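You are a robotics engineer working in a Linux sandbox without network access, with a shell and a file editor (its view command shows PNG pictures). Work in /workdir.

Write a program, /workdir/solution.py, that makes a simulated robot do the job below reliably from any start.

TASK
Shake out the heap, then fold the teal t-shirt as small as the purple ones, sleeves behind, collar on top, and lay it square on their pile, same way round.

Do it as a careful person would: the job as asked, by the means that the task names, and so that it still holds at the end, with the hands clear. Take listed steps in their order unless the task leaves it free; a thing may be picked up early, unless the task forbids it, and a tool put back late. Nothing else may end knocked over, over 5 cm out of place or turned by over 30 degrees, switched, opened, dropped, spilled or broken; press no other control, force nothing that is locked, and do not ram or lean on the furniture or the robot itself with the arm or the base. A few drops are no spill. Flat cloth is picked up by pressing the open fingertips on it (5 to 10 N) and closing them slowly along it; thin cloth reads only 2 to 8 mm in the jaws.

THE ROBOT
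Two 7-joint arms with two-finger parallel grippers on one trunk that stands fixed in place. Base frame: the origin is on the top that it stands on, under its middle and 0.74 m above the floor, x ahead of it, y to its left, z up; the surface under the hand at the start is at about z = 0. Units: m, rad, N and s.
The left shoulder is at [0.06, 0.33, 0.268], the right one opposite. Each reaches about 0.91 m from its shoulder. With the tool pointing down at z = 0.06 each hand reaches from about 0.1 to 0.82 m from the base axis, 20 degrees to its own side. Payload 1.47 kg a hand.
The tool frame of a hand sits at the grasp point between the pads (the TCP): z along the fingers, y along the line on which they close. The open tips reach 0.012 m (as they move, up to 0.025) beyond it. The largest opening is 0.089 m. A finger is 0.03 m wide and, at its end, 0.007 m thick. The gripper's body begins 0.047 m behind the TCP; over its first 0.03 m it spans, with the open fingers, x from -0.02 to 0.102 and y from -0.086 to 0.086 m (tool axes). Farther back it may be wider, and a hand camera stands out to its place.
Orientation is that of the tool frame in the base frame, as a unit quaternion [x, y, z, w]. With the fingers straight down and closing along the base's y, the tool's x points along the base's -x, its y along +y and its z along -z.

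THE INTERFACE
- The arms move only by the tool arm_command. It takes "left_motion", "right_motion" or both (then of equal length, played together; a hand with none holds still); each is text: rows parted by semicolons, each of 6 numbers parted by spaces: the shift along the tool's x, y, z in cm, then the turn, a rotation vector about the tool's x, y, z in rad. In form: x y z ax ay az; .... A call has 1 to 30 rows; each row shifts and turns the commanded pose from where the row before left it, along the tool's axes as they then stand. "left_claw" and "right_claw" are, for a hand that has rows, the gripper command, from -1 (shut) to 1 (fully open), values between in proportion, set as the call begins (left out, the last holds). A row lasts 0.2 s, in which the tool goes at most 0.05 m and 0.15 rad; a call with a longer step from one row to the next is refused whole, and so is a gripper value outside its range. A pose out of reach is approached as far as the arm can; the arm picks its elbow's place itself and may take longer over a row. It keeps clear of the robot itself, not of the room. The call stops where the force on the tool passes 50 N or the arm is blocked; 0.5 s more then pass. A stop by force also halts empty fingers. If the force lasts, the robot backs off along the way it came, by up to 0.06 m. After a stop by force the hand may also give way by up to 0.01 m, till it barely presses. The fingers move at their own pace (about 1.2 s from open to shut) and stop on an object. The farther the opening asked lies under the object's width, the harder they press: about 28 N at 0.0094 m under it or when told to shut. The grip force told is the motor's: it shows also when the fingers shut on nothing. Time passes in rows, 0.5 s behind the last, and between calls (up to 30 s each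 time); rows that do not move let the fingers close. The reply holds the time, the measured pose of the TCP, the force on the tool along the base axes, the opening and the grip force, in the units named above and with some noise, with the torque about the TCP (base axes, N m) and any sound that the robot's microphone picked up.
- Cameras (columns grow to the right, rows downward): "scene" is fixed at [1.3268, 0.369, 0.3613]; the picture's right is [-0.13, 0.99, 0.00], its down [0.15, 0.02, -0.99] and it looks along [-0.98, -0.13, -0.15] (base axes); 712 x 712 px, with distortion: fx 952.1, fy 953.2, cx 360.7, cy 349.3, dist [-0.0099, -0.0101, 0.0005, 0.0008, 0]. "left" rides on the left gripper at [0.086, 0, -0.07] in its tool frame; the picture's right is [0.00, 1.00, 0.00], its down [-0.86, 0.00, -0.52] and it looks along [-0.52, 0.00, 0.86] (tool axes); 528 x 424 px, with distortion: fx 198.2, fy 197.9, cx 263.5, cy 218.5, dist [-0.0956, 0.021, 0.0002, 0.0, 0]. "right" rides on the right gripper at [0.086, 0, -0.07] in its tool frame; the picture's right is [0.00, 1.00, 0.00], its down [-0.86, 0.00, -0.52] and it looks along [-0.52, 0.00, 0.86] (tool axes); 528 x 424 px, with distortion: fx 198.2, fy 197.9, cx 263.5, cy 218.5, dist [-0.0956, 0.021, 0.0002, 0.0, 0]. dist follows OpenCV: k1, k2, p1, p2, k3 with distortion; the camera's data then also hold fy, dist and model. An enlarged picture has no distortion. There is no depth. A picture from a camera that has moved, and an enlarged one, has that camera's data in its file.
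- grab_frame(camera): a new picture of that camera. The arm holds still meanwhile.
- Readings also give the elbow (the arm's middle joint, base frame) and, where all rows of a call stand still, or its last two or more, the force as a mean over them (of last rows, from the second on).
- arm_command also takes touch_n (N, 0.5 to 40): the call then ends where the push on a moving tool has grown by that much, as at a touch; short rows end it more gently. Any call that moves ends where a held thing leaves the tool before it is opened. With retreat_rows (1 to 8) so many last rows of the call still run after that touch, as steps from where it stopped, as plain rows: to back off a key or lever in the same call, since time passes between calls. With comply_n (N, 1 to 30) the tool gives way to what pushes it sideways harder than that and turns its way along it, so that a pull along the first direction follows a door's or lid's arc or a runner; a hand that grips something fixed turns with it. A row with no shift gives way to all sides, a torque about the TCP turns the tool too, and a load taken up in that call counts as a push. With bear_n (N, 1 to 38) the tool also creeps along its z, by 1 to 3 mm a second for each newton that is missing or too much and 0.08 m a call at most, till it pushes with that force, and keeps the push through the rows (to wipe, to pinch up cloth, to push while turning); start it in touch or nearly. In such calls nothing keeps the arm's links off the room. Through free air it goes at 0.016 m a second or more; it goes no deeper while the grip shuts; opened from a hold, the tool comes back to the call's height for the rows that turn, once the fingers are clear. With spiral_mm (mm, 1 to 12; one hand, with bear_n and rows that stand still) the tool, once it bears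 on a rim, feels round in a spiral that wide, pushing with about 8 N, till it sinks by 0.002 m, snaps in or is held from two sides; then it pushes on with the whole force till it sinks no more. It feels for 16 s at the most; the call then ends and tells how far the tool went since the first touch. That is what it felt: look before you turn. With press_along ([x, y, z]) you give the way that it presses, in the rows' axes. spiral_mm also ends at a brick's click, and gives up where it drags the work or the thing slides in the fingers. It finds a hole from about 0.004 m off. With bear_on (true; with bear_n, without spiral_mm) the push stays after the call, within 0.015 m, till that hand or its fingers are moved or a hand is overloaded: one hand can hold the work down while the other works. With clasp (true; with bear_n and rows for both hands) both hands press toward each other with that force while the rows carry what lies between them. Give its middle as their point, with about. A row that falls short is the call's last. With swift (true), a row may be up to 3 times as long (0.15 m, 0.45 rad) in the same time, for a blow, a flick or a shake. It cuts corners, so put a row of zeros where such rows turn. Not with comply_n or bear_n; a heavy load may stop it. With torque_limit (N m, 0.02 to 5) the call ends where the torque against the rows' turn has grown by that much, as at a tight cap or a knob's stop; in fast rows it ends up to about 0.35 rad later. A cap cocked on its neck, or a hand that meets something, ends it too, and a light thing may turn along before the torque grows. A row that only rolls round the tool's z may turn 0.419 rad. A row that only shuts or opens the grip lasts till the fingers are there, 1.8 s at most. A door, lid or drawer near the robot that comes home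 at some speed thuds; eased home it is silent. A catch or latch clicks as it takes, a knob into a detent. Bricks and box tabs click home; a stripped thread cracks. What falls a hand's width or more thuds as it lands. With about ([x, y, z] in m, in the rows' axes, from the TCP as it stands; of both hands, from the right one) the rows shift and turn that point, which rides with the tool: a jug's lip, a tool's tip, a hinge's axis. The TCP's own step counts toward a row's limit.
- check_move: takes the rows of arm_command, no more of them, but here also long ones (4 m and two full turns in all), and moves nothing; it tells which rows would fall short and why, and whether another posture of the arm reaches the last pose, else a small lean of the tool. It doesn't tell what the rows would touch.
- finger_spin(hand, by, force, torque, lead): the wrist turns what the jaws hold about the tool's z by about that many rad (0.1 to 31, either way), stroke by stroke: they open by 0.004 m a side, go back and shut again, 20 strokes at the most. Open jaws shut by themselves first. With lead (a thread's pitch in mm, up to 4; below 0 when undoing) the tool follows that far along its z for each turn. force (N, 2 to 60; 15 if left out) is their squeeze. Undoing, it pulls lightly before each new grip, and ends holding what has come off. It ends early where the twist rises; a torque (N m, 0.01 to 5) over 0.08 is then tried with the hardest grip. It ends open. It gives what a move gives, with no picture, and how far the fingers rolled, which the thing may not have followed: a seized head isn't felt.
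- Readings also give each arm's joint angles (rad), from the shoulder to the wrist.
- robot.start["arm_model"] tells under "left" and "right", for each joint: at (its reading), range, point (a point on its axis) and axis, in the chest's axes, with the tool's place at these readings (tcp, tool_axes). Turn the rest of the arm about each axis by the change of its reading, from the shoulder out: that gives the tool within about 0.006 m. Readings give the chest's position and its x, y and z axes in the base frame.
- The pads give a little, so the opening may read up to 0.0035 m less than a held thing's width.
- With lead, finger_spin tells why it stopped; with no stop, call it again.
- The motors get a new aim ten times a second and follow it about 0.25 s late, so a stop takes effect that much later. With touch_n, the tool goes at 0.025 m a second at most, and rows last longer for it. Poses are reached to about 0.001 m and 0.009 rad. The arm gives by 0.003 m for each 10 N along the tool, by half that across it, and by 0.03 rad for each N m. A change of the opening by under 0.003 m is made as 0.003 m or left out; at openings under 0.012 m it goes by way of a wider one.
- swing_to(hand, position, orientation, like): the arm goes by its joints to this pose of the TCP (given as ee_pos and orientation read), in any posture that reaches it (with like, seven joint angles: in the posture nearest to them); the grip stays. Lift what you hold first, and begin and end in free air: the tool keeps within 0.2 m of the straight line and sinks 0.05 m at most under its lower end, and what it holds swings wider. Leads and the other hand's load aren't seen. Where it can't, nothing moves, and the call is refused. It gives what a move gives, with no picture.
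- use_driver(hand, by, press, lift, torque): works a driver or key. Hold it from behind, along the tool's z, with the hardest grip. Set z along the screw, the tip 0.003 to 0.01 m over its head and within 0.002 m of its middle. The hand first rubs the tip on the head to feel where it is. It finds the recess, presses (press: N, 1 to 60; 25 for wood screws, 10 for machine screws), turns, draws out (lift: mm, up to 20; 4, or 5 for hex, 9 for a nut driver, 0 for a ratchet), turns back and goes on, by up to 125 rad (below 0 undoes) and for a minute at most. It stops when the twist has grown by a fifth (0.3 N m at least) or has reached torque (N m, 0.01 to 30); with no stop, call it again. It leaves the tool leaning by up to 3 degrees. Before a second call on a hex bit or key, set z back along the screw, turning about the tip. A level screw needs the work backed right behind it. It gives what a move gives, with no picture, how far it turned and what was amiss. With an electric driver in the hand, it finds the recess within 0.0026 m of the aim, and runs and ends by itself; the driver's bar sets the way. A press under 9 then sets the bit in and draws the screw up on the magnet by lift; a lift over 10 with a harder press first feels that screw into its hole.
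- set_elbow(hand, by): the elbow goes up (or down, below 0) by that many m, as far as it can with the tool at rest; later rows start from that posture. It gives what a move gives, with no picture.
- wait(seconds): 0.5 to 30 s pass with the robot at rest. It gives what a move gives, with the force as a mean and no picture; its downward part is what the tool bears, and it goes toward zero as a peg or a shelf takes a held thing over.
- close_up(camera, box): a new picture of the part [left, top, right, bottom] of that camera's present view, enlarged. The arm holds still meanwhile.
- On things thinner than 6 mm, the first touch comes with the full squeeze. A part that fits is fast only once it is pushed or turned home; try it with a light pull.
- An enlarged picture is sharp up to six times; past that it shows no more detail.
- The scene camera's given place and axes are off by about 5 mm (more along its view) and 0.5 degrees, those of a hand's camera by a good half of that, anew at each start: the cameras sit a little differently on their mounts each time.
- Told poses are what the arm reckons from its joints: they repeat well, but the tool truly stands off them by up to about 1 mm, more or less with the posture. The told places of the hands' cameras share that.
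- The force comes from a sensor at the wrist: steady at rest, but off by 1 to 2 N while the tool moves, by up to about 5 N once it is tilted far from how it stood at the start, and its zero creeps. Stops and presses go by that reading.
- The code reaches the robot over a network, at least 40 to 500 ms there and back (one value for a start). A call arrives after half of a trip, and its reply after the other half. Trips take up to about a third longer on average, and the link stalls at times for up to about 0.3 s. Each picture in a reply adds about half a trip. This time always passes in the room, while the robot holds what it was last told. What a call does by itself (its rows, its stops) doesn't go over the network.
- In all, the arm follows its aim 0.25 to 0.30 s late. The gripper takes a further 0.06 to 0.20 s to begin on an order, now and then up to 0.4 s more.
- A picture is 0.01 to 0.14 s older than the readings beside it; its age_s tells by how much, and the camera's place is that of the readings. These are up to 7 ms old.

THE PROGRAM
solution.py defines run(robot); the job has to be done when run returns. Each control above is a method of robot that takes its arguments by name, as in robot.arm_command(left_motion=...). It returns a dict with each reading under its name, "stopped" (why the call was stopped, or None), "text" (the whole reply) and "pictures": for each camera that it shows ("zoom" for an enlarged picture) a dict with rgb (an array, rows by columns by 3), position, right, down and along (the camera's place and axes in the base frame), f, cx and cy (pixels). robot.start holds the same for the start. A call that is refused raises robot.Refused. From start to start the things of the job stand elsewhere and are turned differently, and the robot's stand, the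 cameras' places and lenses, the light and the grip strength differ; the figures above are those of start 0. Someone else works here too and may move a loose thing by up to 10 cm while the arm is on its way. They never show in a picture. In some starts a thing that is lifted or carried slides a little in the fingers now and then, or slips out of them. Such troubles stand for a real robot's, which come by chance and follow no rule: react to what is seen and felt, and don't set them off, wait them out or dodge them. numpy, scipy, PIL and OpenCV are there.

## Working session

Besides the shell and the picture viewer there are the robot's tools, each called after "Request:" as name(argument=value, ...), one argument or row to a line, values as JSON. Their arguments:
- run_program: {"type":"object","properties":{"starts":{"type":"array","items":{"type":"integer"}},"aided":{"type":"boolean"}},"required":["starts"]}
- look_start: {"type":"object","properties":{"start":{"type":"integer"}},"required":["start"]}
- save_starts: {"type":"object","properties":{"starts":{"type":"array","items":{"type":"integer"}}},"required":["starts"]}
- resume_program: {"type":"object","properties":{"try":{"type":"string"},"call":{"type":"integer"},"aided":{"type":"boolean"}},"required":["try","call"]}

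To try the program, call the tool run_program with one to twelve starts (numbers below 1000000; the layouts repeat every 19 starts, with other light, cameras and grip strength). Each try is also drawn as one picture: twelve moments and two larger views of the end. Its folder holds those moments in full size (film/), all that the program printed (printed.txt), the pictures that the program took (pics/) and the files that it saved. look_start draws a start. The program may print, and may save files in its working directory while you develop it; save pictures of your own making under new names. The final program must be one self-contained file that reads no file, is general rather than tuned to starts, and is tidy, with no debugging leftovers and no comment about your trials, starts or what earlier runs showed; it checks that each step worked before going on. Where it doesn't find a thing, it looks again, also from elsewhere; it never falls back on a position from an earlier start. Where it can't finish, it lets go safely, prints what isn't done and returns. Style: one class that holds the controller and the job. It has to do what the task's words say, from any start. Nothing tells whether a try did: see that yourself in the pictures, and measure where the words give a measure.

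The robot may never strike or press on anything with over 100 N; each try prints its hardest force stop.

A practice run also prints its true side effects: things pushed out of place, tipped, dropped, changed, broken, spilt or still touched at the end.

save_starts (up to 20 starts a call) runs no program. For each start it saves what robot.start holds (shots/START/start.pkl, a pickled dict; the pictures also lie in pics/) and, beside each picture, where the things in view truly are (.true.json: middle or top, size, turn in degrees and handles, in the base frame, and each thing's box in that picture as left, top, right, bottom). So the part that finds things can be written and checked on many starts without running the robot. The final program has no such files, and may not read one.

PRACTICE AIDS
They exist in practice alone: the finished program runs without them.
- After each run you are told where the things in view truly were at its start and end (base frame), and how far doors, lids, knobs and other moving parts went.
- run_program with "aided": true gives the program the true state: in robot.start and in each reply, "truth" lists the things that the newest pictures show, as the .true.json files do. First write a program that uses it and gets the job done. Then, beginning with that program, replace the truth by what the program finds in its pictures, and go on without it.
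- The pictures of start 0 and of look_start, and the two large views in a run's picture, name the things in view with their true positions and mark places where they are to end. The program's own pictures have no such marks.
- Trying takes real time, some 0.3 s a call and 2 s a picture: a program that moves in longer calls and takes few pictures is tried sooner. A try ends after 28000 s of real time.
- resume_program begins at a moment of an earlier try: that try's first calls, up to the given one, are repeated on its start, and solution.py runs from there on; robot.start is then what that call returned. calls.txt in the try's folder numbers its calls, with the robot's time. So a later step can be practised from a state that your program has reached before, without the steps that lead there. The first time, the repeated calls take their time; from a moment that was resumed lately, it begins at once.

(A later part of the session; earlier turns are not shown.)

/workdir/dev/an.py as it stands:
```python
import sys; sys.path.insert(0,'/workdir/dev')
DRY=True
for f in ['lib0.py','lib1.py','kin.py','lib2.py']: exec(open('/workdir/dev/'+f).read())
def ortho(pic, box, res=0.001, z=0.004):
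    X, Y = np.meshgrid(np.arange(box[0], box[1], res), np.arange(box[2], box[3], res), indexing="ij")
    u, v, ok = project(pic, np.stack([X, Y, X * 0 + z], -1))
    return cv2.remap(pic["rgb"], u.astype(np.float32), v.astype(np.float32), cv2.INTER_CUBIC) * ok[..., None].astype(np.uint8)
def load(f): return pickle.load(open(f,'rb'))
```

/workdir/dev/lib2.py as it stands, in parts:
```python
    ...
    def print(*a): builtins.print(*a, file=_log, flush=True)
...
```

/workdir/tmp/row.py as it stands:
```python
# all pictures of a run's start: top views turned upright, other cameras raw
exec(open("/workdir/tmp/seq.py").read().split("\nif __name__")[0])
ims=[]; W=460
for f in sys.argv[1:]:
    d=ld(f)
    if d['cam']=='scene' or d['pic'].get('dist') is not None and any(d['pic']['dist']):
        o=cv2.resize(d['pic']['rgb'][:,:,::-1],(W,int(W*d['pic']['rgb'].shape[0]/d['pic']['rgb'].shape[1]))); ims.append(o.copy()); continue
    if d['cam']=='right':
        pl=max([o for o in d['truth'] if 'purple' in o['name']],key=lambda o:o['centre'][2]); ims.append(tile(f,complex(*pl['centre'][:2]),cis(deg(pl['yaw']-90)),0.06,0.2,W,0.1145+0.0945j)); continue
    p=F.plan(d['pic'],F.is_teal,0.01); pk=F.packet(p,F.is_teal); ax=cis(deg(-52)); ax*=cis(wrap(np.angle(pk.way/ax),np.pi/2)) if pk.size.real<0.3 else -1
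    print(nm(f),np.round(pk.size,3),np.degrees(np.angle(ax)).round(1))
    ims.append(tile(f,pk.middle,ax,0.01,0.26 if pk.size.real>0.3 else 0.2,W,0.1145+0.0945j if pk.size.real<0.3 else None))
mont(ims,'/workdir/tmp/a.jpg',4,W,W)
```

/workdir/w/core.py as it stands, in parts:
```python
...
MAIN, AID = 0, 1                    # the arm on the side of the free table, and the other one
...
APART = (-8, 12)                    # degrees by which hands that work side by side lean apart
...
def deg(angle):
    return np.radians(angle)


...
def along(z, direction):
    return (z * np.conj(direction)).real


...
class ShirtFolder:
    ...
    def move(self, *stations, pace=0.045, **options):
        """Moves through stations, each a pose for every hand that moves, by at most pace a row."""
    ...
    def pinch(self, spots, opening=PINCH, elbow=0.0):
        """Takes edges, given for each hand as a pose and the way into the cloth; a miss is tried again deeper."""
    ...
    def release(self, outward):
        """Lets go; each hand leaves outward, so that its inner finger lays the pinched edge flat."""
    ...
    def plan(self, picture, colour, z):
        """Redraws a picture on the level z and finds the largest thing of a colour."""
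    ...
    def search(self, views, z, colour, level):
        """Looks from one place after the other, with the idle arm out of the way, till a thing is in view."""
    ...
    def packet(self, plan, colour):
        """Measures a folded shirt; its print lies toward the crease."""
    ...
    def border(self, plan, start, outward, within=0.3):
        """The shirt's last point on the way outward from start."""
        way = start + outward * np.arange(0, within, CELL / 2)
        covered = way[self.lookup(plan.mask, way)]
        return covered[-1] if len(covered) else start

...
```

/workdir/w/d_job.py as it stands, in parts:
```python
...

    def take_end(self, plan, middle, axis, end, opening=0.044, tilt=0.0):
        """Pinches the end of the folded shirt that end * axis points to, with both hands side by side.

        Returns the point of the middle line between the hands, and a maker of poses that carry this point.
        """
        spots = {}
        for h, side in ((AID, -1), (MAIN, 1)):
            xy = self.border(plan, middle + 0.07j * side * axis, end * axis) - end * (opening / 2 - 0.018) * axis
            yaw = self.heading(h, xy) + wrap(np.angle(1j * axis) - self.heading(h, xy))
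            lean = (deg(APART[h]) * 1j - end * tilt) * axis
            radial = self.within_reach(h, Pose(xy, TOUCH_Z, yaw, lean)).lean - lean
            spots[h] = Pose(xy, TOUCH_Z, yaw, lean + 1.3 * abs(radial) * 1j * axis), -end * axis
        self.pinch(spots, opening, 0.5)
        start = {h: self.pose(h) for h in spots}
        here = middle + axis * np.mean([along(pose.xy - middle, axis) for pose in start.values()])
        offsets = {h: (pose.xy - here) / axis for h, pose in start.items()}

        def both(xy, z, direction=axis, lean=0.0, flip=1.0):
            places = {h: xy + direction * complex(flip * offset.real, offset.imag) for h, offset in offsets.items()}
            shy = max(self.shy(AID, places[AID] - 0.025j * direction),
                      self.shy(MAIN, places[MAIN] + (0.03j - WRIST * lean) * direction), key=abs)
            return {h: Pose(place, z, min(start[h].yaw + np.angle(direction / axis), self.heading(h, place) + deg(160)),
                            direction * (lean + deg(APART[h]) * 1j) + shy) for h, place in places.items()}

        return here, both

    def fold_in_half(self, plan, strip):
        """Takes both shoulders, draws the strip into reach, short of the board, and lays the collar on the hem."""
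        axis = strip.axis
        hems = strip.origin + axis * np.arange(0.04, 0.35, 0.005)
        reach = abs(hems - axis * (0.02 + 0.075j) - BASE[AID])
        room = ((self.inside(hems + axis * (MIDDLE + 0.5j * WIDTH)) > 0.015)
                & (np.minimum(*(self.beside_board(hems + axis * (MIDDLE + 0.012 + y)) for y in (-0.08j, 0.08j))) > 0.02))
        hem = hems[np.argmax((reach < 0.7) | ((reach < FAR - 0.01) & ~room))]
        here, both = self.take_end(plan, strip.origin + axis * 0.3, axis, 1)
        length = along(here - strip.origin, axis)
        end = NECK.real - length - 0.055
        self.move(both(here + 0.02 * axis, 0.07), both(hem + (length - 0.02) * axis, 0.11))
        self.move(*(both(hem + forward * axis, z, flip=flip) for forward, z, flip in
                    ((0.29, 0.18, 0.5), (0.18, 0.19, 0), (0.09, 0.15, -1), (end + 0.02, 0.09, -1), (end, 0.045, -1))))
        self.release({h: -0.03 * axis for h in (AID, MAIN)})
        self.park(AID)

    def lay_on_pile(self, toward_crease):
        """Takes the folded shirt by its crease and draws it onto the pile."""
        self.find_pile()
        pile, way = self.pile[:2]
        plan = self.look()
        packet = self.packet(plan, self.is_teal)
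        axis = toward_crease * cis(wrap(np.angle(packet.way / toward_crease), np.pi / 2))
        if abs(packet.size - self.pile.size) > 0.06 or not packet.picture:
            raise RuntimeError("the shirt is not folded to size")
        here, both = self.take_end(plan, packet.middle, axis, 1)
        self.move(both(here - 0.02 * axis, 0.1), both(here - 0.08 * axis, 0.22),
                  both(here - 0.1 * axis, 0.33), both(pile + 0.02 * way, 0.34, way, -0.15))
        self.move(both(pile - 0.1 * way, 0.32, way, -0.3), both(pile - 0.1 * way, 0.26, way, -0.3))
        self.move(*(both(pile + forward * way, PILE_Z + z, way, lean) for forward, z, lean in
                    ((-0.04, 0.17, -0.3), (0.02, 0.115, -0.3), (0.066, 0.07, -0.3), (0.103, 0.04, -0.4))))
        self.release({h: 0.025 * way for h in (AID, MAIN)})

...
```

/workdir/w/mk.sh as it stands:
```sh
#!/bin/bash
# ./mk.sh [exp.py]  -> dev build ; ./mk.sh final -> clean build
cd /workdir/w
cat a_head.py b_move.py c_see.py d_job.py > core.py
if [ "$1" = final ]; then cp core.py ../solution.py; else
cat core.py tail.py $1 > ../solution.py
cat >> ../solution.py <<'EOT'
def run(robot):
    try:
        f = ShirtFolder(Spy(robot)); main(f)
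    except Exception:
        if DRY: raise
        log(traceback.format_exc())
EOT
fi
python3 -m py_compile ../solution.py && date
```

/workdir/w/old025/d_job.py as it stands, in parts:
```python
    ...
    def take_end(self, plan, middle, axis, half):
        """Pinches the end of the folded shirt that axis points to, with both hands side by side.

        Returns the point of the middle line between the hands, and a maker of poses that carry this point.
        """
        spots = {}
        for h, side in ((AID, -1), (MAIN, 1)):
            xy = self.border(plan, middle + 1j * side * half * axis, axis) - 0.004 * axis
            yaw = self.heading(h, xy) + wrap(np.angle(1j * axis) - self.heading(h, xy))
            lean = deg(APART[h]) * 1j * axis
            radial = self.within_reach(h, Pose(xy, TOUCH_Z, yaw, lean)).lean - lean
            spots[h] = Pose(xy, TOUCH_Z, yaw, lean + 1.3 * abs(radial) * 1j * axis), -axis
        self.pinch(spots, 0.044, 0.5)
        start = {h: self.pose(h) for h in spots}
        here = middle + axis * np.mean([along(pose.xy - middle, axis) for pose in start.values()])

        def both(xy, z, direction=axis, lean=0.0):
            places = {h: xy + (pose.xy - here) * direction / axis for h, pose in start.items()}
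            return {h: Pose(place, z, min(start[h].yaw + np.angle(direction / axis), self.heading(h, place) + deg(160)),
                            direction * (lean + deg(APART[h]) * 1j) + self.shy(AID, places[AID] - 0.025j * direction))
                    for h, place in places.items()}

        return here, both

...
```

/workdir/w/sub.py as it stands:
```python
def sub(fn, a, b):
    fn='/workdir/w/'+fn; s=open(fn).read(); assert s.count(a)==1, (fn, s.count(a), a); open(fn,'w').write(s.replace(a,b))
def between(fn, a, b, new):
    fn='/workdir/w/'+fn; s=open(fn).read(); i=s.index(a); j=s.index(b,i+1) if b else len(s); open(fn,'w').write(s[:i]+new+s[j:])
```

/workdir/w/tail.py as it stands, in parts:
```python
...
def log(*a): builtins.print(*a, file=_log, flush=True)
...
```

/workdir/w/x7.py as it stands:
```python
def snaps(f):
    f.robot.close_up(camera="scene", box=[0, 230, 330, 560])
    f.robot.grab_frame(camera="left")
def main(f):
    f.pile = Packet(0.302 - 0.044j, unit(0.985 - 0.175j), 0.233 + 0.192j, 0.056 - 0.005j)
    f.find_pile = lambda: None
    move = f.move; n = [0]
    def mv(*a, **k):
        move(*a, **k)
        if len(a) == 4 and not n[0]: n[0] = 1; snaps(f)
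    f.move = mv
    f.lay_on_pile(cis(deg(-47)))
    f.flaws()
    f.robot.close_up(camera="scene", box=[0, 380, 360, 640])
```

```bash
cd /workdir; grep -v "^  #.*t=" runs/028_start16/log.txt | cut -c1-250;  python3 tmp/row.py runs/028_start16/v_0{2,3,4,5}.pkl
```

```text
> lay_on_pile [(0.682,-0.731)] 
  #2 PIC v_01 left {'own_corners': [[0.288, 0.429, 0.004], [0.321, 0.421, 0.015], [0.324, 0.347, 0.022], [0.411, 0.398, 0.025]], 'neck': [0.305, 0.446, 0.002], 'top_z': 0.038, 'lies_open': 0.26}
= packet [(0.373,0.380) (0.707,-0.707) (0.216,0.202) (0.054,0.008)]
> pinch [{1:[(0.396,0.258,0.033 y45 l12@45) (-0.707,0.707)] 0:[(0.492,0.360,0.033 y45 l8@-135) (-0.707,0.707)]} 0.044 0.500] 
  #11 PIC v_02 scene {'own_corners': [[0.306, -0.075, 0.1], [0.351, 0.067, 0.097], [0.342, 0.051, 0.114], [0.319, -0.028, 0.195]], 'neck': [0.305, -0.055, 0.126], 'top_z': 0.329, 'lies_open': 0.11}
  #12 PIC v_03 left {'own_corners': [[0.306, -0.075, 0.1], [0.349, 0.067, 0.097], [0.341, 0.051, 0.114], [0.318, -0.028, 0.195]], 'neck': [0.305, -0.054, 0.126], 'top_z': 0.329, 'lies_open': 0.11}
  #21 PIC v_04 right {'own_corners': [[0.186, -0.065, 0.06], [0.232, 0.089, 0.018], [0.223, 0.07, 0.032], [0.279, -0.026, 0.056]], 'neck': [0.205, -0.038, 0.058], 'top_z': 0.079, 'lies_open': 0.32}
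= packet [(0.304,-0.019) (0.124,0.992) (0.245,0.215) (0.000,-0.056)]
= flaws [[-0.006 -0.006  0.049  0.   ] [-0.012  0.049] [0.016 0.018 0.025 0.012] (-0.002,0.033)]
  #22 PIC v_05 scene {'own_corners': [[0.186, -0.065, 0.06], [0.232, 0.089, 0.018], [0.223, 0.07, 0.032], [0.279, -0.026, 0.056]], 'neck': [0.205, -0.038, 0.058], 'top_z': 0.079, 'lies_open': 0.32}
```

View /workdir/tmp/a.jpg

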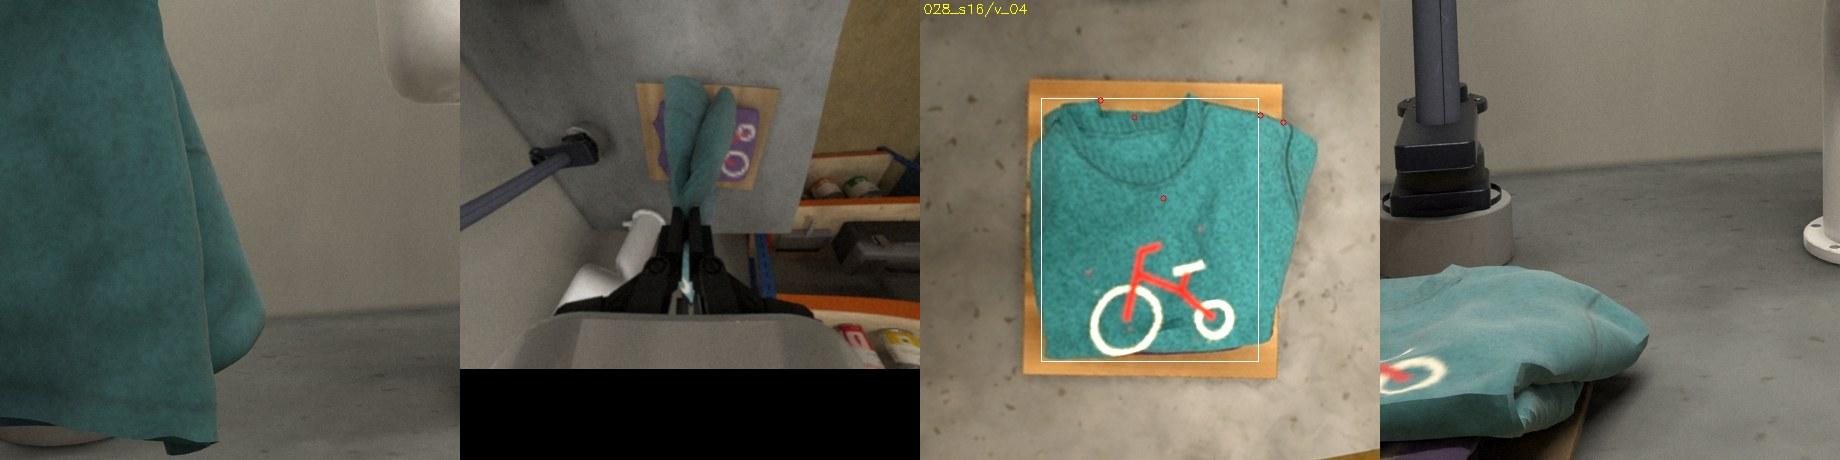

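```bash
cd /workdir; cat > tmp/cw.py <<'P'
import re,glob,sys,numpy as np
for run in sys.argv[1:]:
  for dd in sorted(glob.glob('runs/%s_start*'%run),key=lambda s:int(s.split('start')[1])):
    on=False
    for l in open(dd+'/log.txt'):
        if l.startswith('> lay_on_pile'): on=True; w={'l':[],'r':[]}; z={}; pk=None
        if l.startswith('> recover'): on=False
        if not on: continue
        m=re.search(r' arm (\w) p=\[ *\S+ +\S+ +(\S+?) *\].* w=(\S+)',l)
        if m and float(m[3])<0.02: w[m[1]].append(float(m[3])); z.setdefault(m[1],m[2])
        if l.startswith('= flaws'): print(dd[5:],'L',w['l'][0],w['l'][-1],z['l'],' R',w['r'][0],w['r'][-1],z['r'],l[8:42]); on=False
P
python3 tmp/cw.py 023 024 025 028
```

```text
023_start0 L 0.0045 0.0036 0.036  R 0.0072 0.006 0.034 [[-0.001 -0.001  0.024  0.017] [-0
023_start1 L 0.0056 0.0048 0.034  R 0.0073 0.0064 0.034 [[0.002 0.013 0.028 0.019] [0.015 
023_start2 L 0.0072 0.0052 0.031  R 0.0076 0.0068 0.038 [[ 0.006 -0.022  0.025  0.026] [-0
023_start2 L 0.0056 0.0048 0.036  R 0.0064 0.006 0.034 [[ 0.004 -0.017  0.029  0.025] [-0
023_start3 L 0.0064 0.006 0.033  R 0.0068 0.0056 0.035 [[ 0.006 -0.019  0.026  0.005] [-0
023_start5 L 0.004 0.0035 0.035  R 0.008 0.0072 0.035 [[ 0.005 -0.008  0.021  0.02 ] [-0
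023_start6 L 0.0095 0.0091 0.034  R 0.0056 0.0049 0.034 [[ 0.008 -0.028  0.018  0.016] [-0
023_start8 L 0.006 0.0057 0.034  R 0.0069 0.0063 0.034 [[ 0.005 -0.01   0.019  0.001] [-0
023_start9 L 0.0056 0.0045 0.035  R 0.0048 0.0045 0.036 [[ 0.003 -0.009  0.022  0.022] [-0
023_start10 L 0.0052 0.004 0.035  R 0.0072 0.0064 0.034 [[ 0.003 -0.012  0.025  0.015] [-0
023_start11 L 0.004 0.0036 0.035  R 0.0073 0.0063 0.035 [[ 0.003 -0.016  0.036  0.015] [-0
023_start13 L 0.0047 0.0043 0.036  R 0.0065 0.0056 0.035 [[ 0.007 -0.007  0.009  0.017] [0.
024_start6 L 0.0095 0.0088 0.034  R 0.0053 0.0046 0.035 [[ 0.002 -0.021  0.006 -0.006] [-0
025_start0 L 0.0027 0.0027 0.035  R 0.0048 0.0039 0.034 [[-0.01  -0.002  0.032  0.018] [-0
025_start1 L 0.0073 0.0056 0.034  R 0.0073 0.0064 0.032 [[-0.009 -0.012  0.008 -0.009] [-0
025_start2 L 0.0076 0.0064 0.034  R 0.008 0.0068 0.031 [[ 0.006 -0.013  0.004 -0.008] [-0
025_start3 L 0.0056 0.0044 0.036  R 0.0068 0.006 0.035 [[-0.003 -0.003  0.029  0.002] [-0
025_start4 L 0.006 0.0052 0.035  R 0.0036 0.0028 0.035 [[-0.014 -0.002  0.015  0.017] [-0
025_start5 L 0.0067 0.0061 0.033  R 0.0067 0.0061 0.033 [[-0.003 -0.008  0.024 -0.001] [-0
025_start5 L 0.0045 0.0035 0.034  R 0.0051 0.0048 0.033 [[-0.007 -0.008  0.018  0.004] [-0
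025_start12 L 0.0032 0.0028 0.033  R 0.008 0.0068 0.036 [[-0.009 -0.007  0.029  0.004] [-0
025_start13 L 0.0031 0.0028 0.034  R 0.0056 0.004 0.034 [[-0.006 -0.002  0.047  0.016] [-0
025_start14 L 0.0044 0.0036 0.032  R 0.0065 0.0044 0.036 [[-0.008  0.012  0.019  0.016] [0.
025_start15 L 0.006 0.0047 0.034  R 0.004 0.0032 0.033 [[-0.006 -0.007  0.027  0.004] [-0
025_start16 L 0.005 0.0043 0.034  R 0.0068 0.0058 0.034 [[-0.008 -0.007  0.018  0.005] [-0
025_start18 L 0.0024 0.0024 0.034  R 0.0049 0.0032 0.034 [[-0.009 -0.006  0.047  0.014] [-0
028_start16 L 0.0043 0.0036 0.034  R 0.0065 0.0061 0.033 [[-0.006 -0.006  0.049  0.   ] [-0
```

```bash
cd /workdir/w; python3 - <<'P'
from sub import *
sub('d_job.py','def take_end(self, plan, middle, axis, end, opening=0.044, tilt=0.0):','def take_end(self, plan, middle, axis, sides, bite):')
sub('d_job.py','that end * axis points to','that axis points to')
sub('d_job.py','''        for h, side in ((AID, -1), (MAIN, 1)):
            xy = self.border(plan, middle + 0.07j * side * axis, end * axis) - end * (opening / 2 - 0.018) * axis
''','''        for h, side in sides.items():
            xy = self.border(plan, middle + 1j * side * axis, axis) + (0.018 - bite) / 2 * axis
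''')
sub('d_job.py','lean = (deg(APART[h]) * 1j - end * tilt) * axis','lean = deg(APART[h]) * 1j * axis')
sub('d_job.py','''* 1j * axis), -end * axis
        self.pinch(spots, opening, 0.5)''','''* 1j * axis), -axis
        self.pinch(spots, bite + 0.018, 0.5)''')
sub('d_job.py','strip.origin + axis * 0.3, axis, 1)','strip.origin + axis * 0.3, axis, {AID: -0.07, MAIN: 0.07}, 0.026)')
sub('d_job.py','''        here, both = self.take_end(plan, packet.middle, axis, 1)
''','''        across = along(plan.points - packet.middle, 1j * axis)[along(plan.points - packet.middle, axis) > 0.07]
        centre, half = (across.max() + across.min()) / 2, max(np.ptp(across) / 2 - 0.022, 0.066)
        here, both = self.take_end(plan, packet.middle + 1j * centre * axis, axis, {AID: -half, MAIN: half}, 0.042)
''')
sub('d_job.py','''        self.move(both(pile - 0.1 * way, 0.32, way, -0.3), both(pile - 0.1 * way, 0.26, way, -0.3))
''','''        self.move(both(pile - 0.1 * way, 0.31, way, -0.3), both(pile - 0.1 * way, 0.245, way, -0.3))
''')
sub('d_job.py','((-0.04, 0.17, -0.3), (0.02, 0.115, -0.3), (0.066, 0.07, -0.3), (0.103, 0.04, -0.4))','((-0.045, 0.155, -0.3), (0.01, 0.105, -0.3), (0.055, 0.068, -0.3), (0.091, 0.042, -0.4))')
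sub('d_job.py','self.release({h: 0.025 * way for h in (AID, MAIN)})','self.release({h: 0.04 * way for h in (AID, MAIN)})')
P
./mk.sh x7.py;  cd ..; R=runs/025_start16; python3 w/fake.py 16 runs/026_start16/v_05.pkl $R/v_14.pkl $R/v_13.pkl $R/v_14.pkl $R/v_13.pkl | cut -c1-180 | grep -v "^  #"
```

```text
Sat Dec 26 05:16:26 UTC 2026
> lay_on_pile [(0.682,-0.731)] 
= packet [(0.374,0.381) (0.696,-0.718) (0.217,0.202) (0.053,0.009)]
> pinch [{1:[(0.383,0.258,0.033 y44 l12@44) (-0.696,0.718)] 0:[(0.493,0.372,0.033 y44 l8@-136) (-0.696,0.718)]} 0.060 0.500] 
= packet [(0.303,-0.037) (0.986,-0.164) (0.217,0.215) (0.051,-0.006)]
= flaws [[-0.007 -0.007  0.018  0.004] [-0.014  0.023] [0.013 0.019 0.013 0.012] (-0.005,0.007)]
```

Request:
resume_program(
  try="026_start16",
  call=146,
  aided=true,
)

```text
start 16: the program ran to its end; ended at 344 s after 22 calls; force stops 0; side effects: none; picture: runs/029_start16/film.png
truly, at the start (base frame, m): teal painting t-shirt middle [0.329, 0.399, 0.032], its own corners (two of the hem, then the upper outer ends) [[0.314, 0.361, 0.001], [0.312, 0.413, 0.001], [0.32, 0.515, 0.003], [0.391, 0.36, 0.001]], the middle of its top edge [0.326, 0.434, 0.05], 19% lying open; folded purple t-shirt middle [0.304, -0.042, 0.04], turned 80.0 degrees; folded purple t-shirt middle [0.294, -0.04, 0.019], turned 77.0 degrees; t-shirt board middle [0.298, -0.046, 0.005], turned 79.0 degrees
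truly, at the end (base frame, m): teal painting t-shirt middle [0.317, -0.036, 0.064], its own corners (two of the hem, then the upper outer ends) [[0.201, -0.03, 0.061], [0.229, -0.018, 0.066], [0.268, -0.078, 0.064], [0.299, -0.008, 0.075]], the middle of its top edge [0.214, -0.024, 0.066], 27% lying open; folded purple t-shirt middle [0.304, -0.042, 0.04], turned 80.0 degrees; folded purple t-shirt middle [0.294, -0.04, 0.019], turned 77.0 degrees; t-shirt board middle [0.298, -0.046, 0.005], turned 79.0 degrees
```

```bash
cd /workdir; grep -v "^  #.*t=" runs/029_start16/log.txt | cut -c1-250; python3 tmp/cw.py 029; python3 tmp/row.py runs/029_start16/v_0{2,3,4,5}.pkl
```

```text
> lay_on_pile [(0.682,-0.731)] 
  #2 PIC v_01 left {'own_corners': [[0.288, 0.429, 0.004], [0.321, 0.421, 0.015], [0.324, 0.347, 0.022], [0.411, 0.398, 0.025]], 'neck': [0.305, 0.446, 0.002], 'top_z': 0.038, 'lies_open': 0.26}
= packet [(0.373,0.380) (0.707,-0.707) (0.216,0.202) (0.054,0.008)]
> pinch [{1:[(0.384,0.258,0.033 y45 l12@45) (-0.707,0.707)] 0:[(0.492,0.373,0.033 y45 l8@-135) (-0.707,0.707)]} 0.060 0.500] 
  #11 PIC v_02 scene {'own_corners': [[0.317, -0.05, 0.122], [0.32, -0.042, 0.152], [0.301, -0.086, 0.206], [0.302, -0.012, 0.228]], 'neck': [0.296, -0.047, 0.145], 'top_z': 0.342, 'lies_open': 0.09}
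  #12 PIC v_03 left {'own_corners': [[0.315, -0.05, 0.122], [0.318, -0.041, 0.152], [0.301, -0.086, 0.206], [0.301, -0.012, 0.228]], 'neck': [0.295, -0.047, 0.145], 'top_z': 0.342, 'lies_open': 0.09}
  #21 PIC v_04 right {'own_corners': [[0.201, -0.03, 0.061], [0.229, -0.018, 0.066], [0.268, -0.078, 0.064], [0.299, -0.008, 0.075]], 'neck': [0.214, -0.024, 0.066], 'top_z': 0.087, 'lies_open': 0.27}
= packet [(0.307,-0.039) (0.984,-0.177) (0.216,0.196) (0.056,0.007)]
= flaws [[-0.004 -0.013  0.008 -0.004] [-0.017  0.004] [0.014 0.017 0.009 0.013] (0.005,0.018)]
  #22 PIC v_05 scene {'own_corners': [[0.201, -0.03, 0.061], [0.229, -0.018, 0.066], [0.268, -0.078, 0.064], [0.299, -0.008, 0.075]], 'neck': [0.214, -0.024, 0.066], 'top_z': 0.087, 'lies_open': 0.27}
029_start16 L 0.0083 0.0076 0.033  R 0.0076 0.0072 0.031 [[-0.004 -0.013  0.008 -0.004] [-0
```

View /workdir/tmp/a.jpg

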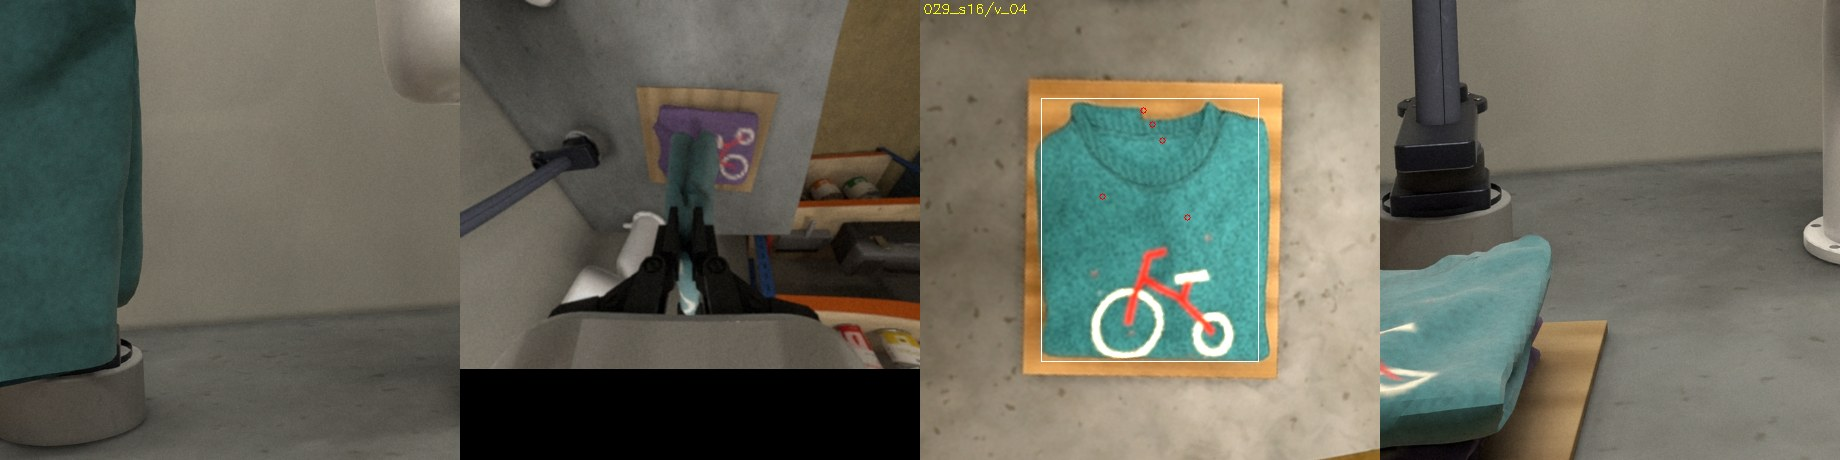

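```bash
cd /workdir; ls runs | sed 's/_start.*//' | uniq -c | tr '\n' ' '; grep -l -i "air" runs/*/log.txt 2>/dev/null | head -30; ls shots/7/pics shots/17/pics; python3 - <<'P'
import json,cv2,numpy as np,glob
ims=[]
for s in (7,17):
    fs=sorted(glob.glob('shots/%d/pics/*.png'%s))
    row=[cv2.resize(cv2.imread(f),(int(520*cv2.imread(f).shape[1]/cv2.imread(f).shape[0]),520)) for f in fs]
    ims.append(np.hstack(row))
    seen=set()
    for f in sorted(glob.glob('shots/%d/pics/*.true.json'%s)):
        t=json.load(open(f))
        for o in (t if isinstance(t,list) else t.get('things',[])):
            if (o['name'],tuple(o.get('centre',()))) not in seen: seen.add((o['name'],tuple(o.get('centre',())))); print(s,o['name'],o.get('centre'),o.get('yaw'),o.get('size'))
w=max(i.shape[1] for i in ims); cv2.imwrite('tmp/a.jpg',np.vstack([cv2.copyMakeBorder(i,0,0,0,w-i.shape[1],0) for i in ims]))
P
```

```text
      1 002       4 003       8 004       6 005       1 006       1 007       1 008       1 009       1 010       1 011       1 012       1 013       1 014       1 015       8 016      12 017      12 018      12 019       1 020       1 021      12 022      12 023       1 024      12 025       1 026       1 027       1 028       1 029 runs/019_start0/log.txt
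runs/019_start1/log.txt
runs/019_start2/log.txt
runs/019_start3/log.txt
runs/019_start6/log.txt
runs/019_start9/log.txt
shots/17/pics:
000_left.json
000_left.png
000_left.true.json
000_right.json
000_right.png
000_right.true.json
000_scene.json
000_scene.png
000_scene.true.json

shots/7/pics:
000_left.json
000_left.png
000_left.true.json
000_right.json
000_right.png
000_right.true.json
000_scene.json
000_scene.png
000_scene.true.json
7 teal painting t-shirt [0.0, 0.171, 0.032] None None
7 folded purple t-shirt [0.266, -0.035, 0.04] 127.0 [0.189, 0.229, 0.021]
7 folded purple t-shirt [0.256, -0.04, 0.019] 124.0 [0.189, 0.229, 0.021]
7 t-shirt board [0.265, -0.042, 0.005] 126.0 [0.25, 0.29, 0.009]
17 teal painting t-shirt [0.171, -0.199, 0.032] None None
17 yellow duster [0.368, -0.724, 0.02] None None
17 folded purple t-shirt [0.209, 0.077, 0.04] -87.0 [0.189, 0.229, 0.021]
17 folded purple t-shirt [0.22, 0.083, 0.019] -89.0 [0.189, 0.229, 0.021]
17 t-shirt board [0.214, 0.082, 0.005] -88.0 [0.25, 0.29, 0.009]
```

View /workdir/tmp/a.jpg

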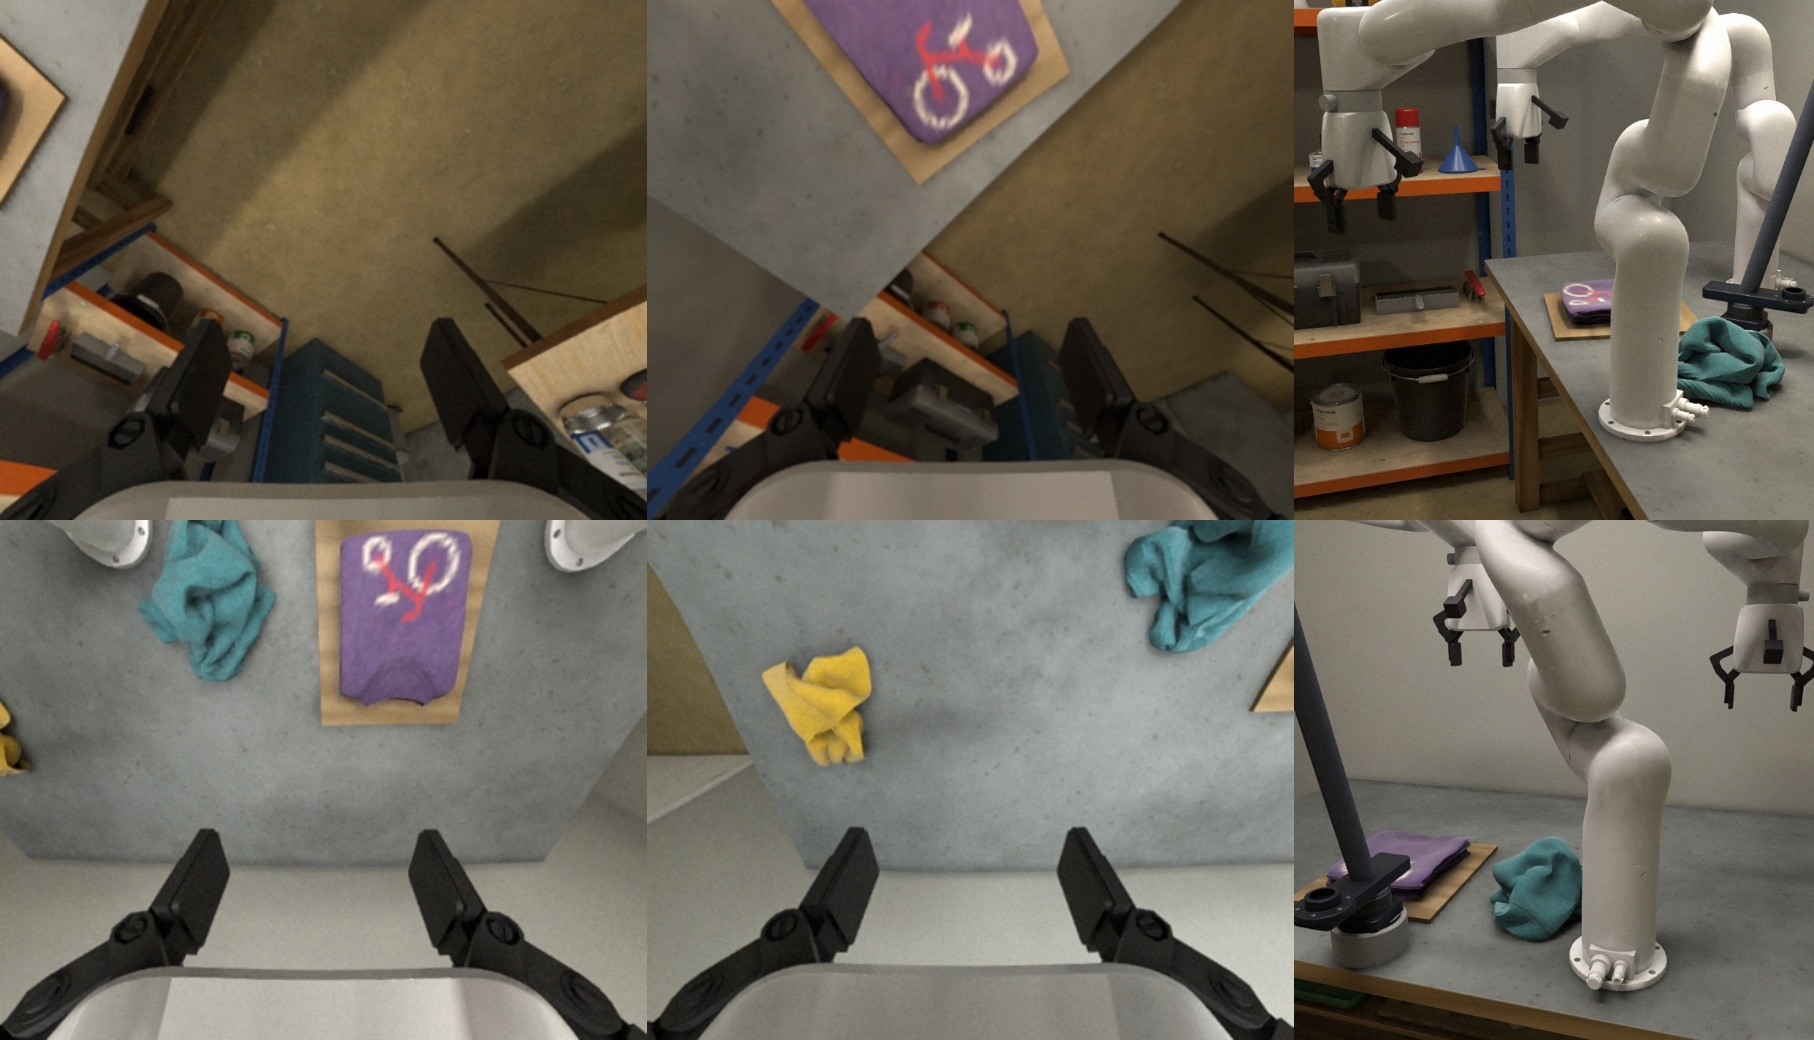

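```bash
cd /workdir; grep -i -h "FLAGS" runs/019_start*/log.txt; w/lg.sh 019 0 1 2 3 6 9 | cut -c1-500; grep -n -i -B3 -A12 '"air"' w/old0*/*.py w/ed*.py w/x*.py | head -60
```

```text
FLAGS {'air'}
FLAGS {'air'}
FLAGS {'low'}
FLAGS {'low'}
FLAGS {'low'}
FLAGS {'air'}
FLAGS {'air', 'low'}
FLAGS {'low'}
FLAGS set()
FLAGS {'air'}
FLAGS {'low'}
FLAGS {'air', 'low'}
=== 019_start0: t=419.8/1947 elbow -0.08 FLAGS {'air'} | v01#3 DRAG | v02#15 SPREAD | v03#32 c(-162 0.94) SPREAD | v04#49 c(-154 0.93) SPREAD FOLD_FIRST_SIDE sm | v05#66 p910 SPREAD sm | v06#83 o(-73 0.51) !the shirt does not lie flat RECOVER | v07#90 c(133 0.87) DRAG | v08#102 SPREAD | v09#119 c(69 0.90) DRAG | v10#131 SPREAD | v11#152 c(-156 0.94) SPREAD FOLD_FIRST_SIDE sm | v12#169 o(-79 0.85) p0 SPREAD sm | v13#186 | v14#196 n-0.066 n-0.107 SPREAD sm | v15#213 o(-54 0.66) !the shirt does not
=== 019_start1: t=283.7/1560 elbow -0.06 FLAGS {'air'} | v01#3 DRAG | v02#15 SPREAD !the fingers did not catch the cloth RECOVER | v03#39 DRAG | v04#51 SPREAD !the fingers did not catch the cloth RECOVER | v05#75 DRAG | v06#87 SPREAD !the fingers did not catch the cloth RECOVER | v07#111 DRAG | v08#123 SPREAD | v09#144 c(-7 0.91) SPREAD | v10#161
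=== 019_start2: t=358.6/1694 elbow -0.06 FLAGS {'air'} | v01#3 DRAG | v02#15 SPREAD | v03#32 c(-14 0.91) SPREAD | v04#49 c(-159 0.95) SPREAD FOLD_FIRST_SIDE sm | v05#66 o(-91 0.71) !the shirt does not lie flat RECOVER | v06#73 c(-61 0.93) DRAG | v07#85 SPREAD | v08#102 c(-12 0.91) SPREAD | v09#119 c(-156 0.94) SPREAD FOLD_FIRST_SIDE sm | v10#136 o(-87 0.76) | v11#146 o(-83 0.78) o(-77 0.87) | v12#156 o(-48 0.63) !the shirt does not lie flat RECOVER | v13#163 c(-72 0.88) DRAG | v14#176
=== 019_start3: t=417.0/1899 elbow -0.06 FLAGS {'air', 'low'} | v01#3 DRAG | v02#15 SPREAD | v03#32 c(-14 0.92) SPREAD | v04#49 c(-157 0.95) SPREAD FOLD_FIRST_SIDE sm | v05#66 o(-83 0.81) o(-72 0.87) p0 SPREAD sm | v06#83 n-0.033 n-0.073 SPREAD sm | v07#108 o(-57 0.68) !the shirt does not lie flat RECOVER | v08#115 c(54 0.83) DRAG | v09#127 SPREAD | v10#144 c(160 0.89) DRAG | v11#156 SPREAD | v12#173 DRAG | v13#186
=== 019_start6: t=381.1/1836 elbow -0.08 FLAGS {'air'} | v01#3 DRAG | v02#15 SPREAD | v03#32 c(-150 0.95) SPREAD FOLD_FIRST_SIDE sm | v04#49 p1024 SPREAD sm | v05#66 o(-62 0.85) | v06#76 o(-61 0.83) n-0.037 n-0.082 SPREAD sm | v07#97 o(-82 0.63) !the shirt does not lie flat RECOVER | v08#104 c(115 0.84) DRAG REF | v09#117 SPREAD | v10#134 DRAG | v11#150 SPREAD | v12#167 c(-24 0.83) DRAG | v13#179 SPREAD | v14#196
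=== 019_start9: t=528.3/2098 elbow -0.06 FLAGS {'air', 'low'} | v01#3 DRAG | v02#15 DRAG | v03#27 SPREAD | v04#44 c(-95 0.94) SPREAD FOLD_FIRST_SIDE sm | v05#61 | v06#71 p0 SPREAD sm | v07#88 | v08#98 n-0.078 n-0.092 SPREAD sm | v09#115 | v10#125 o(-54 0.83) | v11#135 o(-71 0.83) | v12#145 o(-58 0.73) !the shirt does not lie flat RECOVER | v13#152 c(-94 0.90) DRAG | v14#164 SPREAD | v15#181 c(101 0.92) DRAG | v16#193 SPREAD | v17#210 c(-150 0.95) SPREAD FOLD_FIRST_SIDE sm | v18#227 | v19#237 | v
```

```bash
cd /workdir; ls runs/019_start0 | head -40; ls dev tmp | head -120; grep -n -B14 -A14 "air" runs/019_start0/solution.py 2>/dev/null | head -80; cat dev/om.py | head -40
```

```text
calls.txt
film
film.png
log.txt
pics
printed.txt
solution.py
v_01.pkl
v_02.pkl
v_03.pkl
v_04.pkl
v_05.pkl
v_06.pkl
v_07.pkl
v_08.pkl
v_09.pkl
v_10.pkl
v_11.pkl
v_12.pkl
v_13.pkl
v_14.pkl
v_15.pkl
v_16.pkl
dev:
an.py
e1.py
e10.py
e11.py
e12.py
e13.py
e2.py
e3.py
e4.py
e5.py
e6.py
e7.py
e8.py
e9.py
fake.py
kin.py
lib0.py
lib1.py
lib2.py
lib3.py
lib4.py
mk.sh
model.py
mont.py
off.py
om.py
pk.py

tmp:
Q.pkl
S.pkl
T.pkl
U.pkl
a.jpg
a.png
a1.jpg
a2.jpg
a3.jpg
b.jpg
cw.py
ends.py
k.py
l.txt
m_left.jpg
m_right.jpg
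m_scene.jpg
pl.py
row.py
s1.py
s2.py
s3.py
s4.py
seq.py
tc.py
wd.py
483-        gap = abs(start[MAIN].xy - start[AID].xy)
484-
485-        def both(xy, z, direction, width=span):
486-            places = {AID: xy, MAIN: xy + width * cis(direction)}
487-            yaws = {h: start[h].yaw + twist[h] + direction - line for h in places}
488-            yaws[AID] = np.clip(yaws[AID], deg(-70), deg(105))
489-            yaws[MAIN] = np.clip(yaws[MAIN], deg(-95), deg(165))
490-            return {h: Pose(places[h], z, yaws[h], self.shy(h, places[h])) for h in places}
491-
492-        hang = 0.48 + 0.3j - 0.5j * span
493-        self.move({h: Pose(pose.xy + 0.04 * (pose.xy.real < 0.4), 0.12, pose.yaw) for h, pose in start.items()},
494-                  both((start[AID].xy + hang) / 2 + 0.05, 0.3, (line + up) / 2, min(gap, span)),
495-                  both(hang, 0.52, up), pace=0.075)
496-        self.shake()
497:        if self.last == "crease" and FLAG("air"):
498-            far, z, first, sag = 0.6 + 0.32j, 0.29, up + 0.65 * (angle - up), 1.2
499-            self.move(both(far, 0.38, first), both(far, z, first), pace=0.075)
500-        else:
501-            far, z, first, sag = 0.645 + 0.25j, 0.11, up, 3
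502-            self.move(both(0.64 + 0.22j, 0.38, up), both(far, z, up), pace=0.075)
503-        bend = end + 0.26 * cis(angle - up)
504-        self.move(*(both((1 - k) ** 2 * far + 2 * k * (1 - k) * bend + k * k * end, 0.036 + (z - 0.036) * (1 - k) ** sag,
505-                         first + (angle - first) * min(k / 0.75, 1)) for k in (0.25, 0.5, 0.75, 1)))
506-        self.release({AID: -0.02 * cis(angle), MAIN: 0.02 * cis(angle)})
507-
508-    @staticmethod
509-    def shy(hand, xy):
510-        """The lean that keeps a low hand's wrist away from the main arm's shoulder."""
511-        to_base = BASE[MAIN] - xy
--
787-        try: r = f(self, *a, **k)
788-        except (RuntimeError, self.robot.Refused) as e: log("! %s failed: %s" % (name, str(e)[:200])); raise
789-        if ret: log("=", name, fmt(r))
790-        return r
791-    setattr(ShirtFolder, name, g)
792-for _n in "smooth drag trail spread fold_first_side fold_second_side fold_in_half lay_on_pile recover pinch".split():
793-    if hasattr(ShirtFolder, _n): trace(_n)
794-for _n in "fit_creased fit_outline find_pile near_edge shows_print".split(): trace(_n, True)
795-def main(f): f.run()
796-
797-FLAGS = set()
798-def FLAG(n): return n in FLAGS
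799-def main(f):
800-    k = int(f.robot.start["left_ee_pos"][0] * 1e4 + f.robot.start["pictures"]["scene"]["position"][1] * 1e4)
801:    if k % 2: FLAGS.add("air")
802-    if k // 2 % 2: FLAGS.add("low")
803-    log("FLAGS", FLAGS)
804-    f.run()
805-def run(robot):
806-    try:
807-        f = ShirtFolder(Spy(robot)); main(f)
808-    except Exception:
809-        if DRY: raise
810-        log(traceback.format_exc())
exec(open('/workdir/dev/an.py').read())
import argparse
from mont import mont
a=argparse.ArgumentParser(); a.add_argument('f',nargs='+'); a.add_argument('-c',type=int,default=3); a.add_argument('-w',type=int,default=560); a.add_argument('-b',type=float,nargs=4,default=[0.0,0.6,0.2,0.8]); a.add_argument('-z',type=float,default=0.006)
a=a.parse_args(); ims=[]
for f in a.f:
    d=load(f); res=(a.b[3]-a.b[2])/a.w; im=ortho(d['pic'],a.b,res,a.z); m=teal(im)>0
    g=np.median(im[m][:,1]) if m.any() else 100
    o=np.clip((im[:,:,::-1].astype(float)*130/g-110)*1.5+110,0,255).astype(np.uint8).copy()
    for x in np.arange(np.ceil(a.b[0]*10)/10,a.b[1],0.1):
        for y in np.arange(np.ceil(a.b[2]*10)/10,a.b[3],0.1): cv2.drawMarker(o,(int((y-a.b[2])/res),int((x-a.b[0])/res)),(255,255,255),cv2.MARKER_CROSS,5)
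    cv2.putText(o,f.replace('runs/','').replace('start','s').replace('.pkl',''),(3,13),0,0.45,(0,255,255),1); ims.append(o)
mont(ims,'/workdir/tmp/a.jpg',a.c,ims[0].shape[1],ims[0].shape[0])
```

```bash
cd /workdir; python3 dev/om.py -c 6 -w 300 -b 0 0.6 0.15 0.85 runs/019_start0/v_0{5,6}.pkl runs/019_start0/v_1{2,3,5}.pkl runs/019_start2/v_{05,10,12}.pkl runs/019_start3/v_0{5,6,7}.pkl runs/019_start6/v_0{4,5,7}.pkl runs/019_start9/v_{05,07,09,18}.pkl
```

```text
(no output)
```

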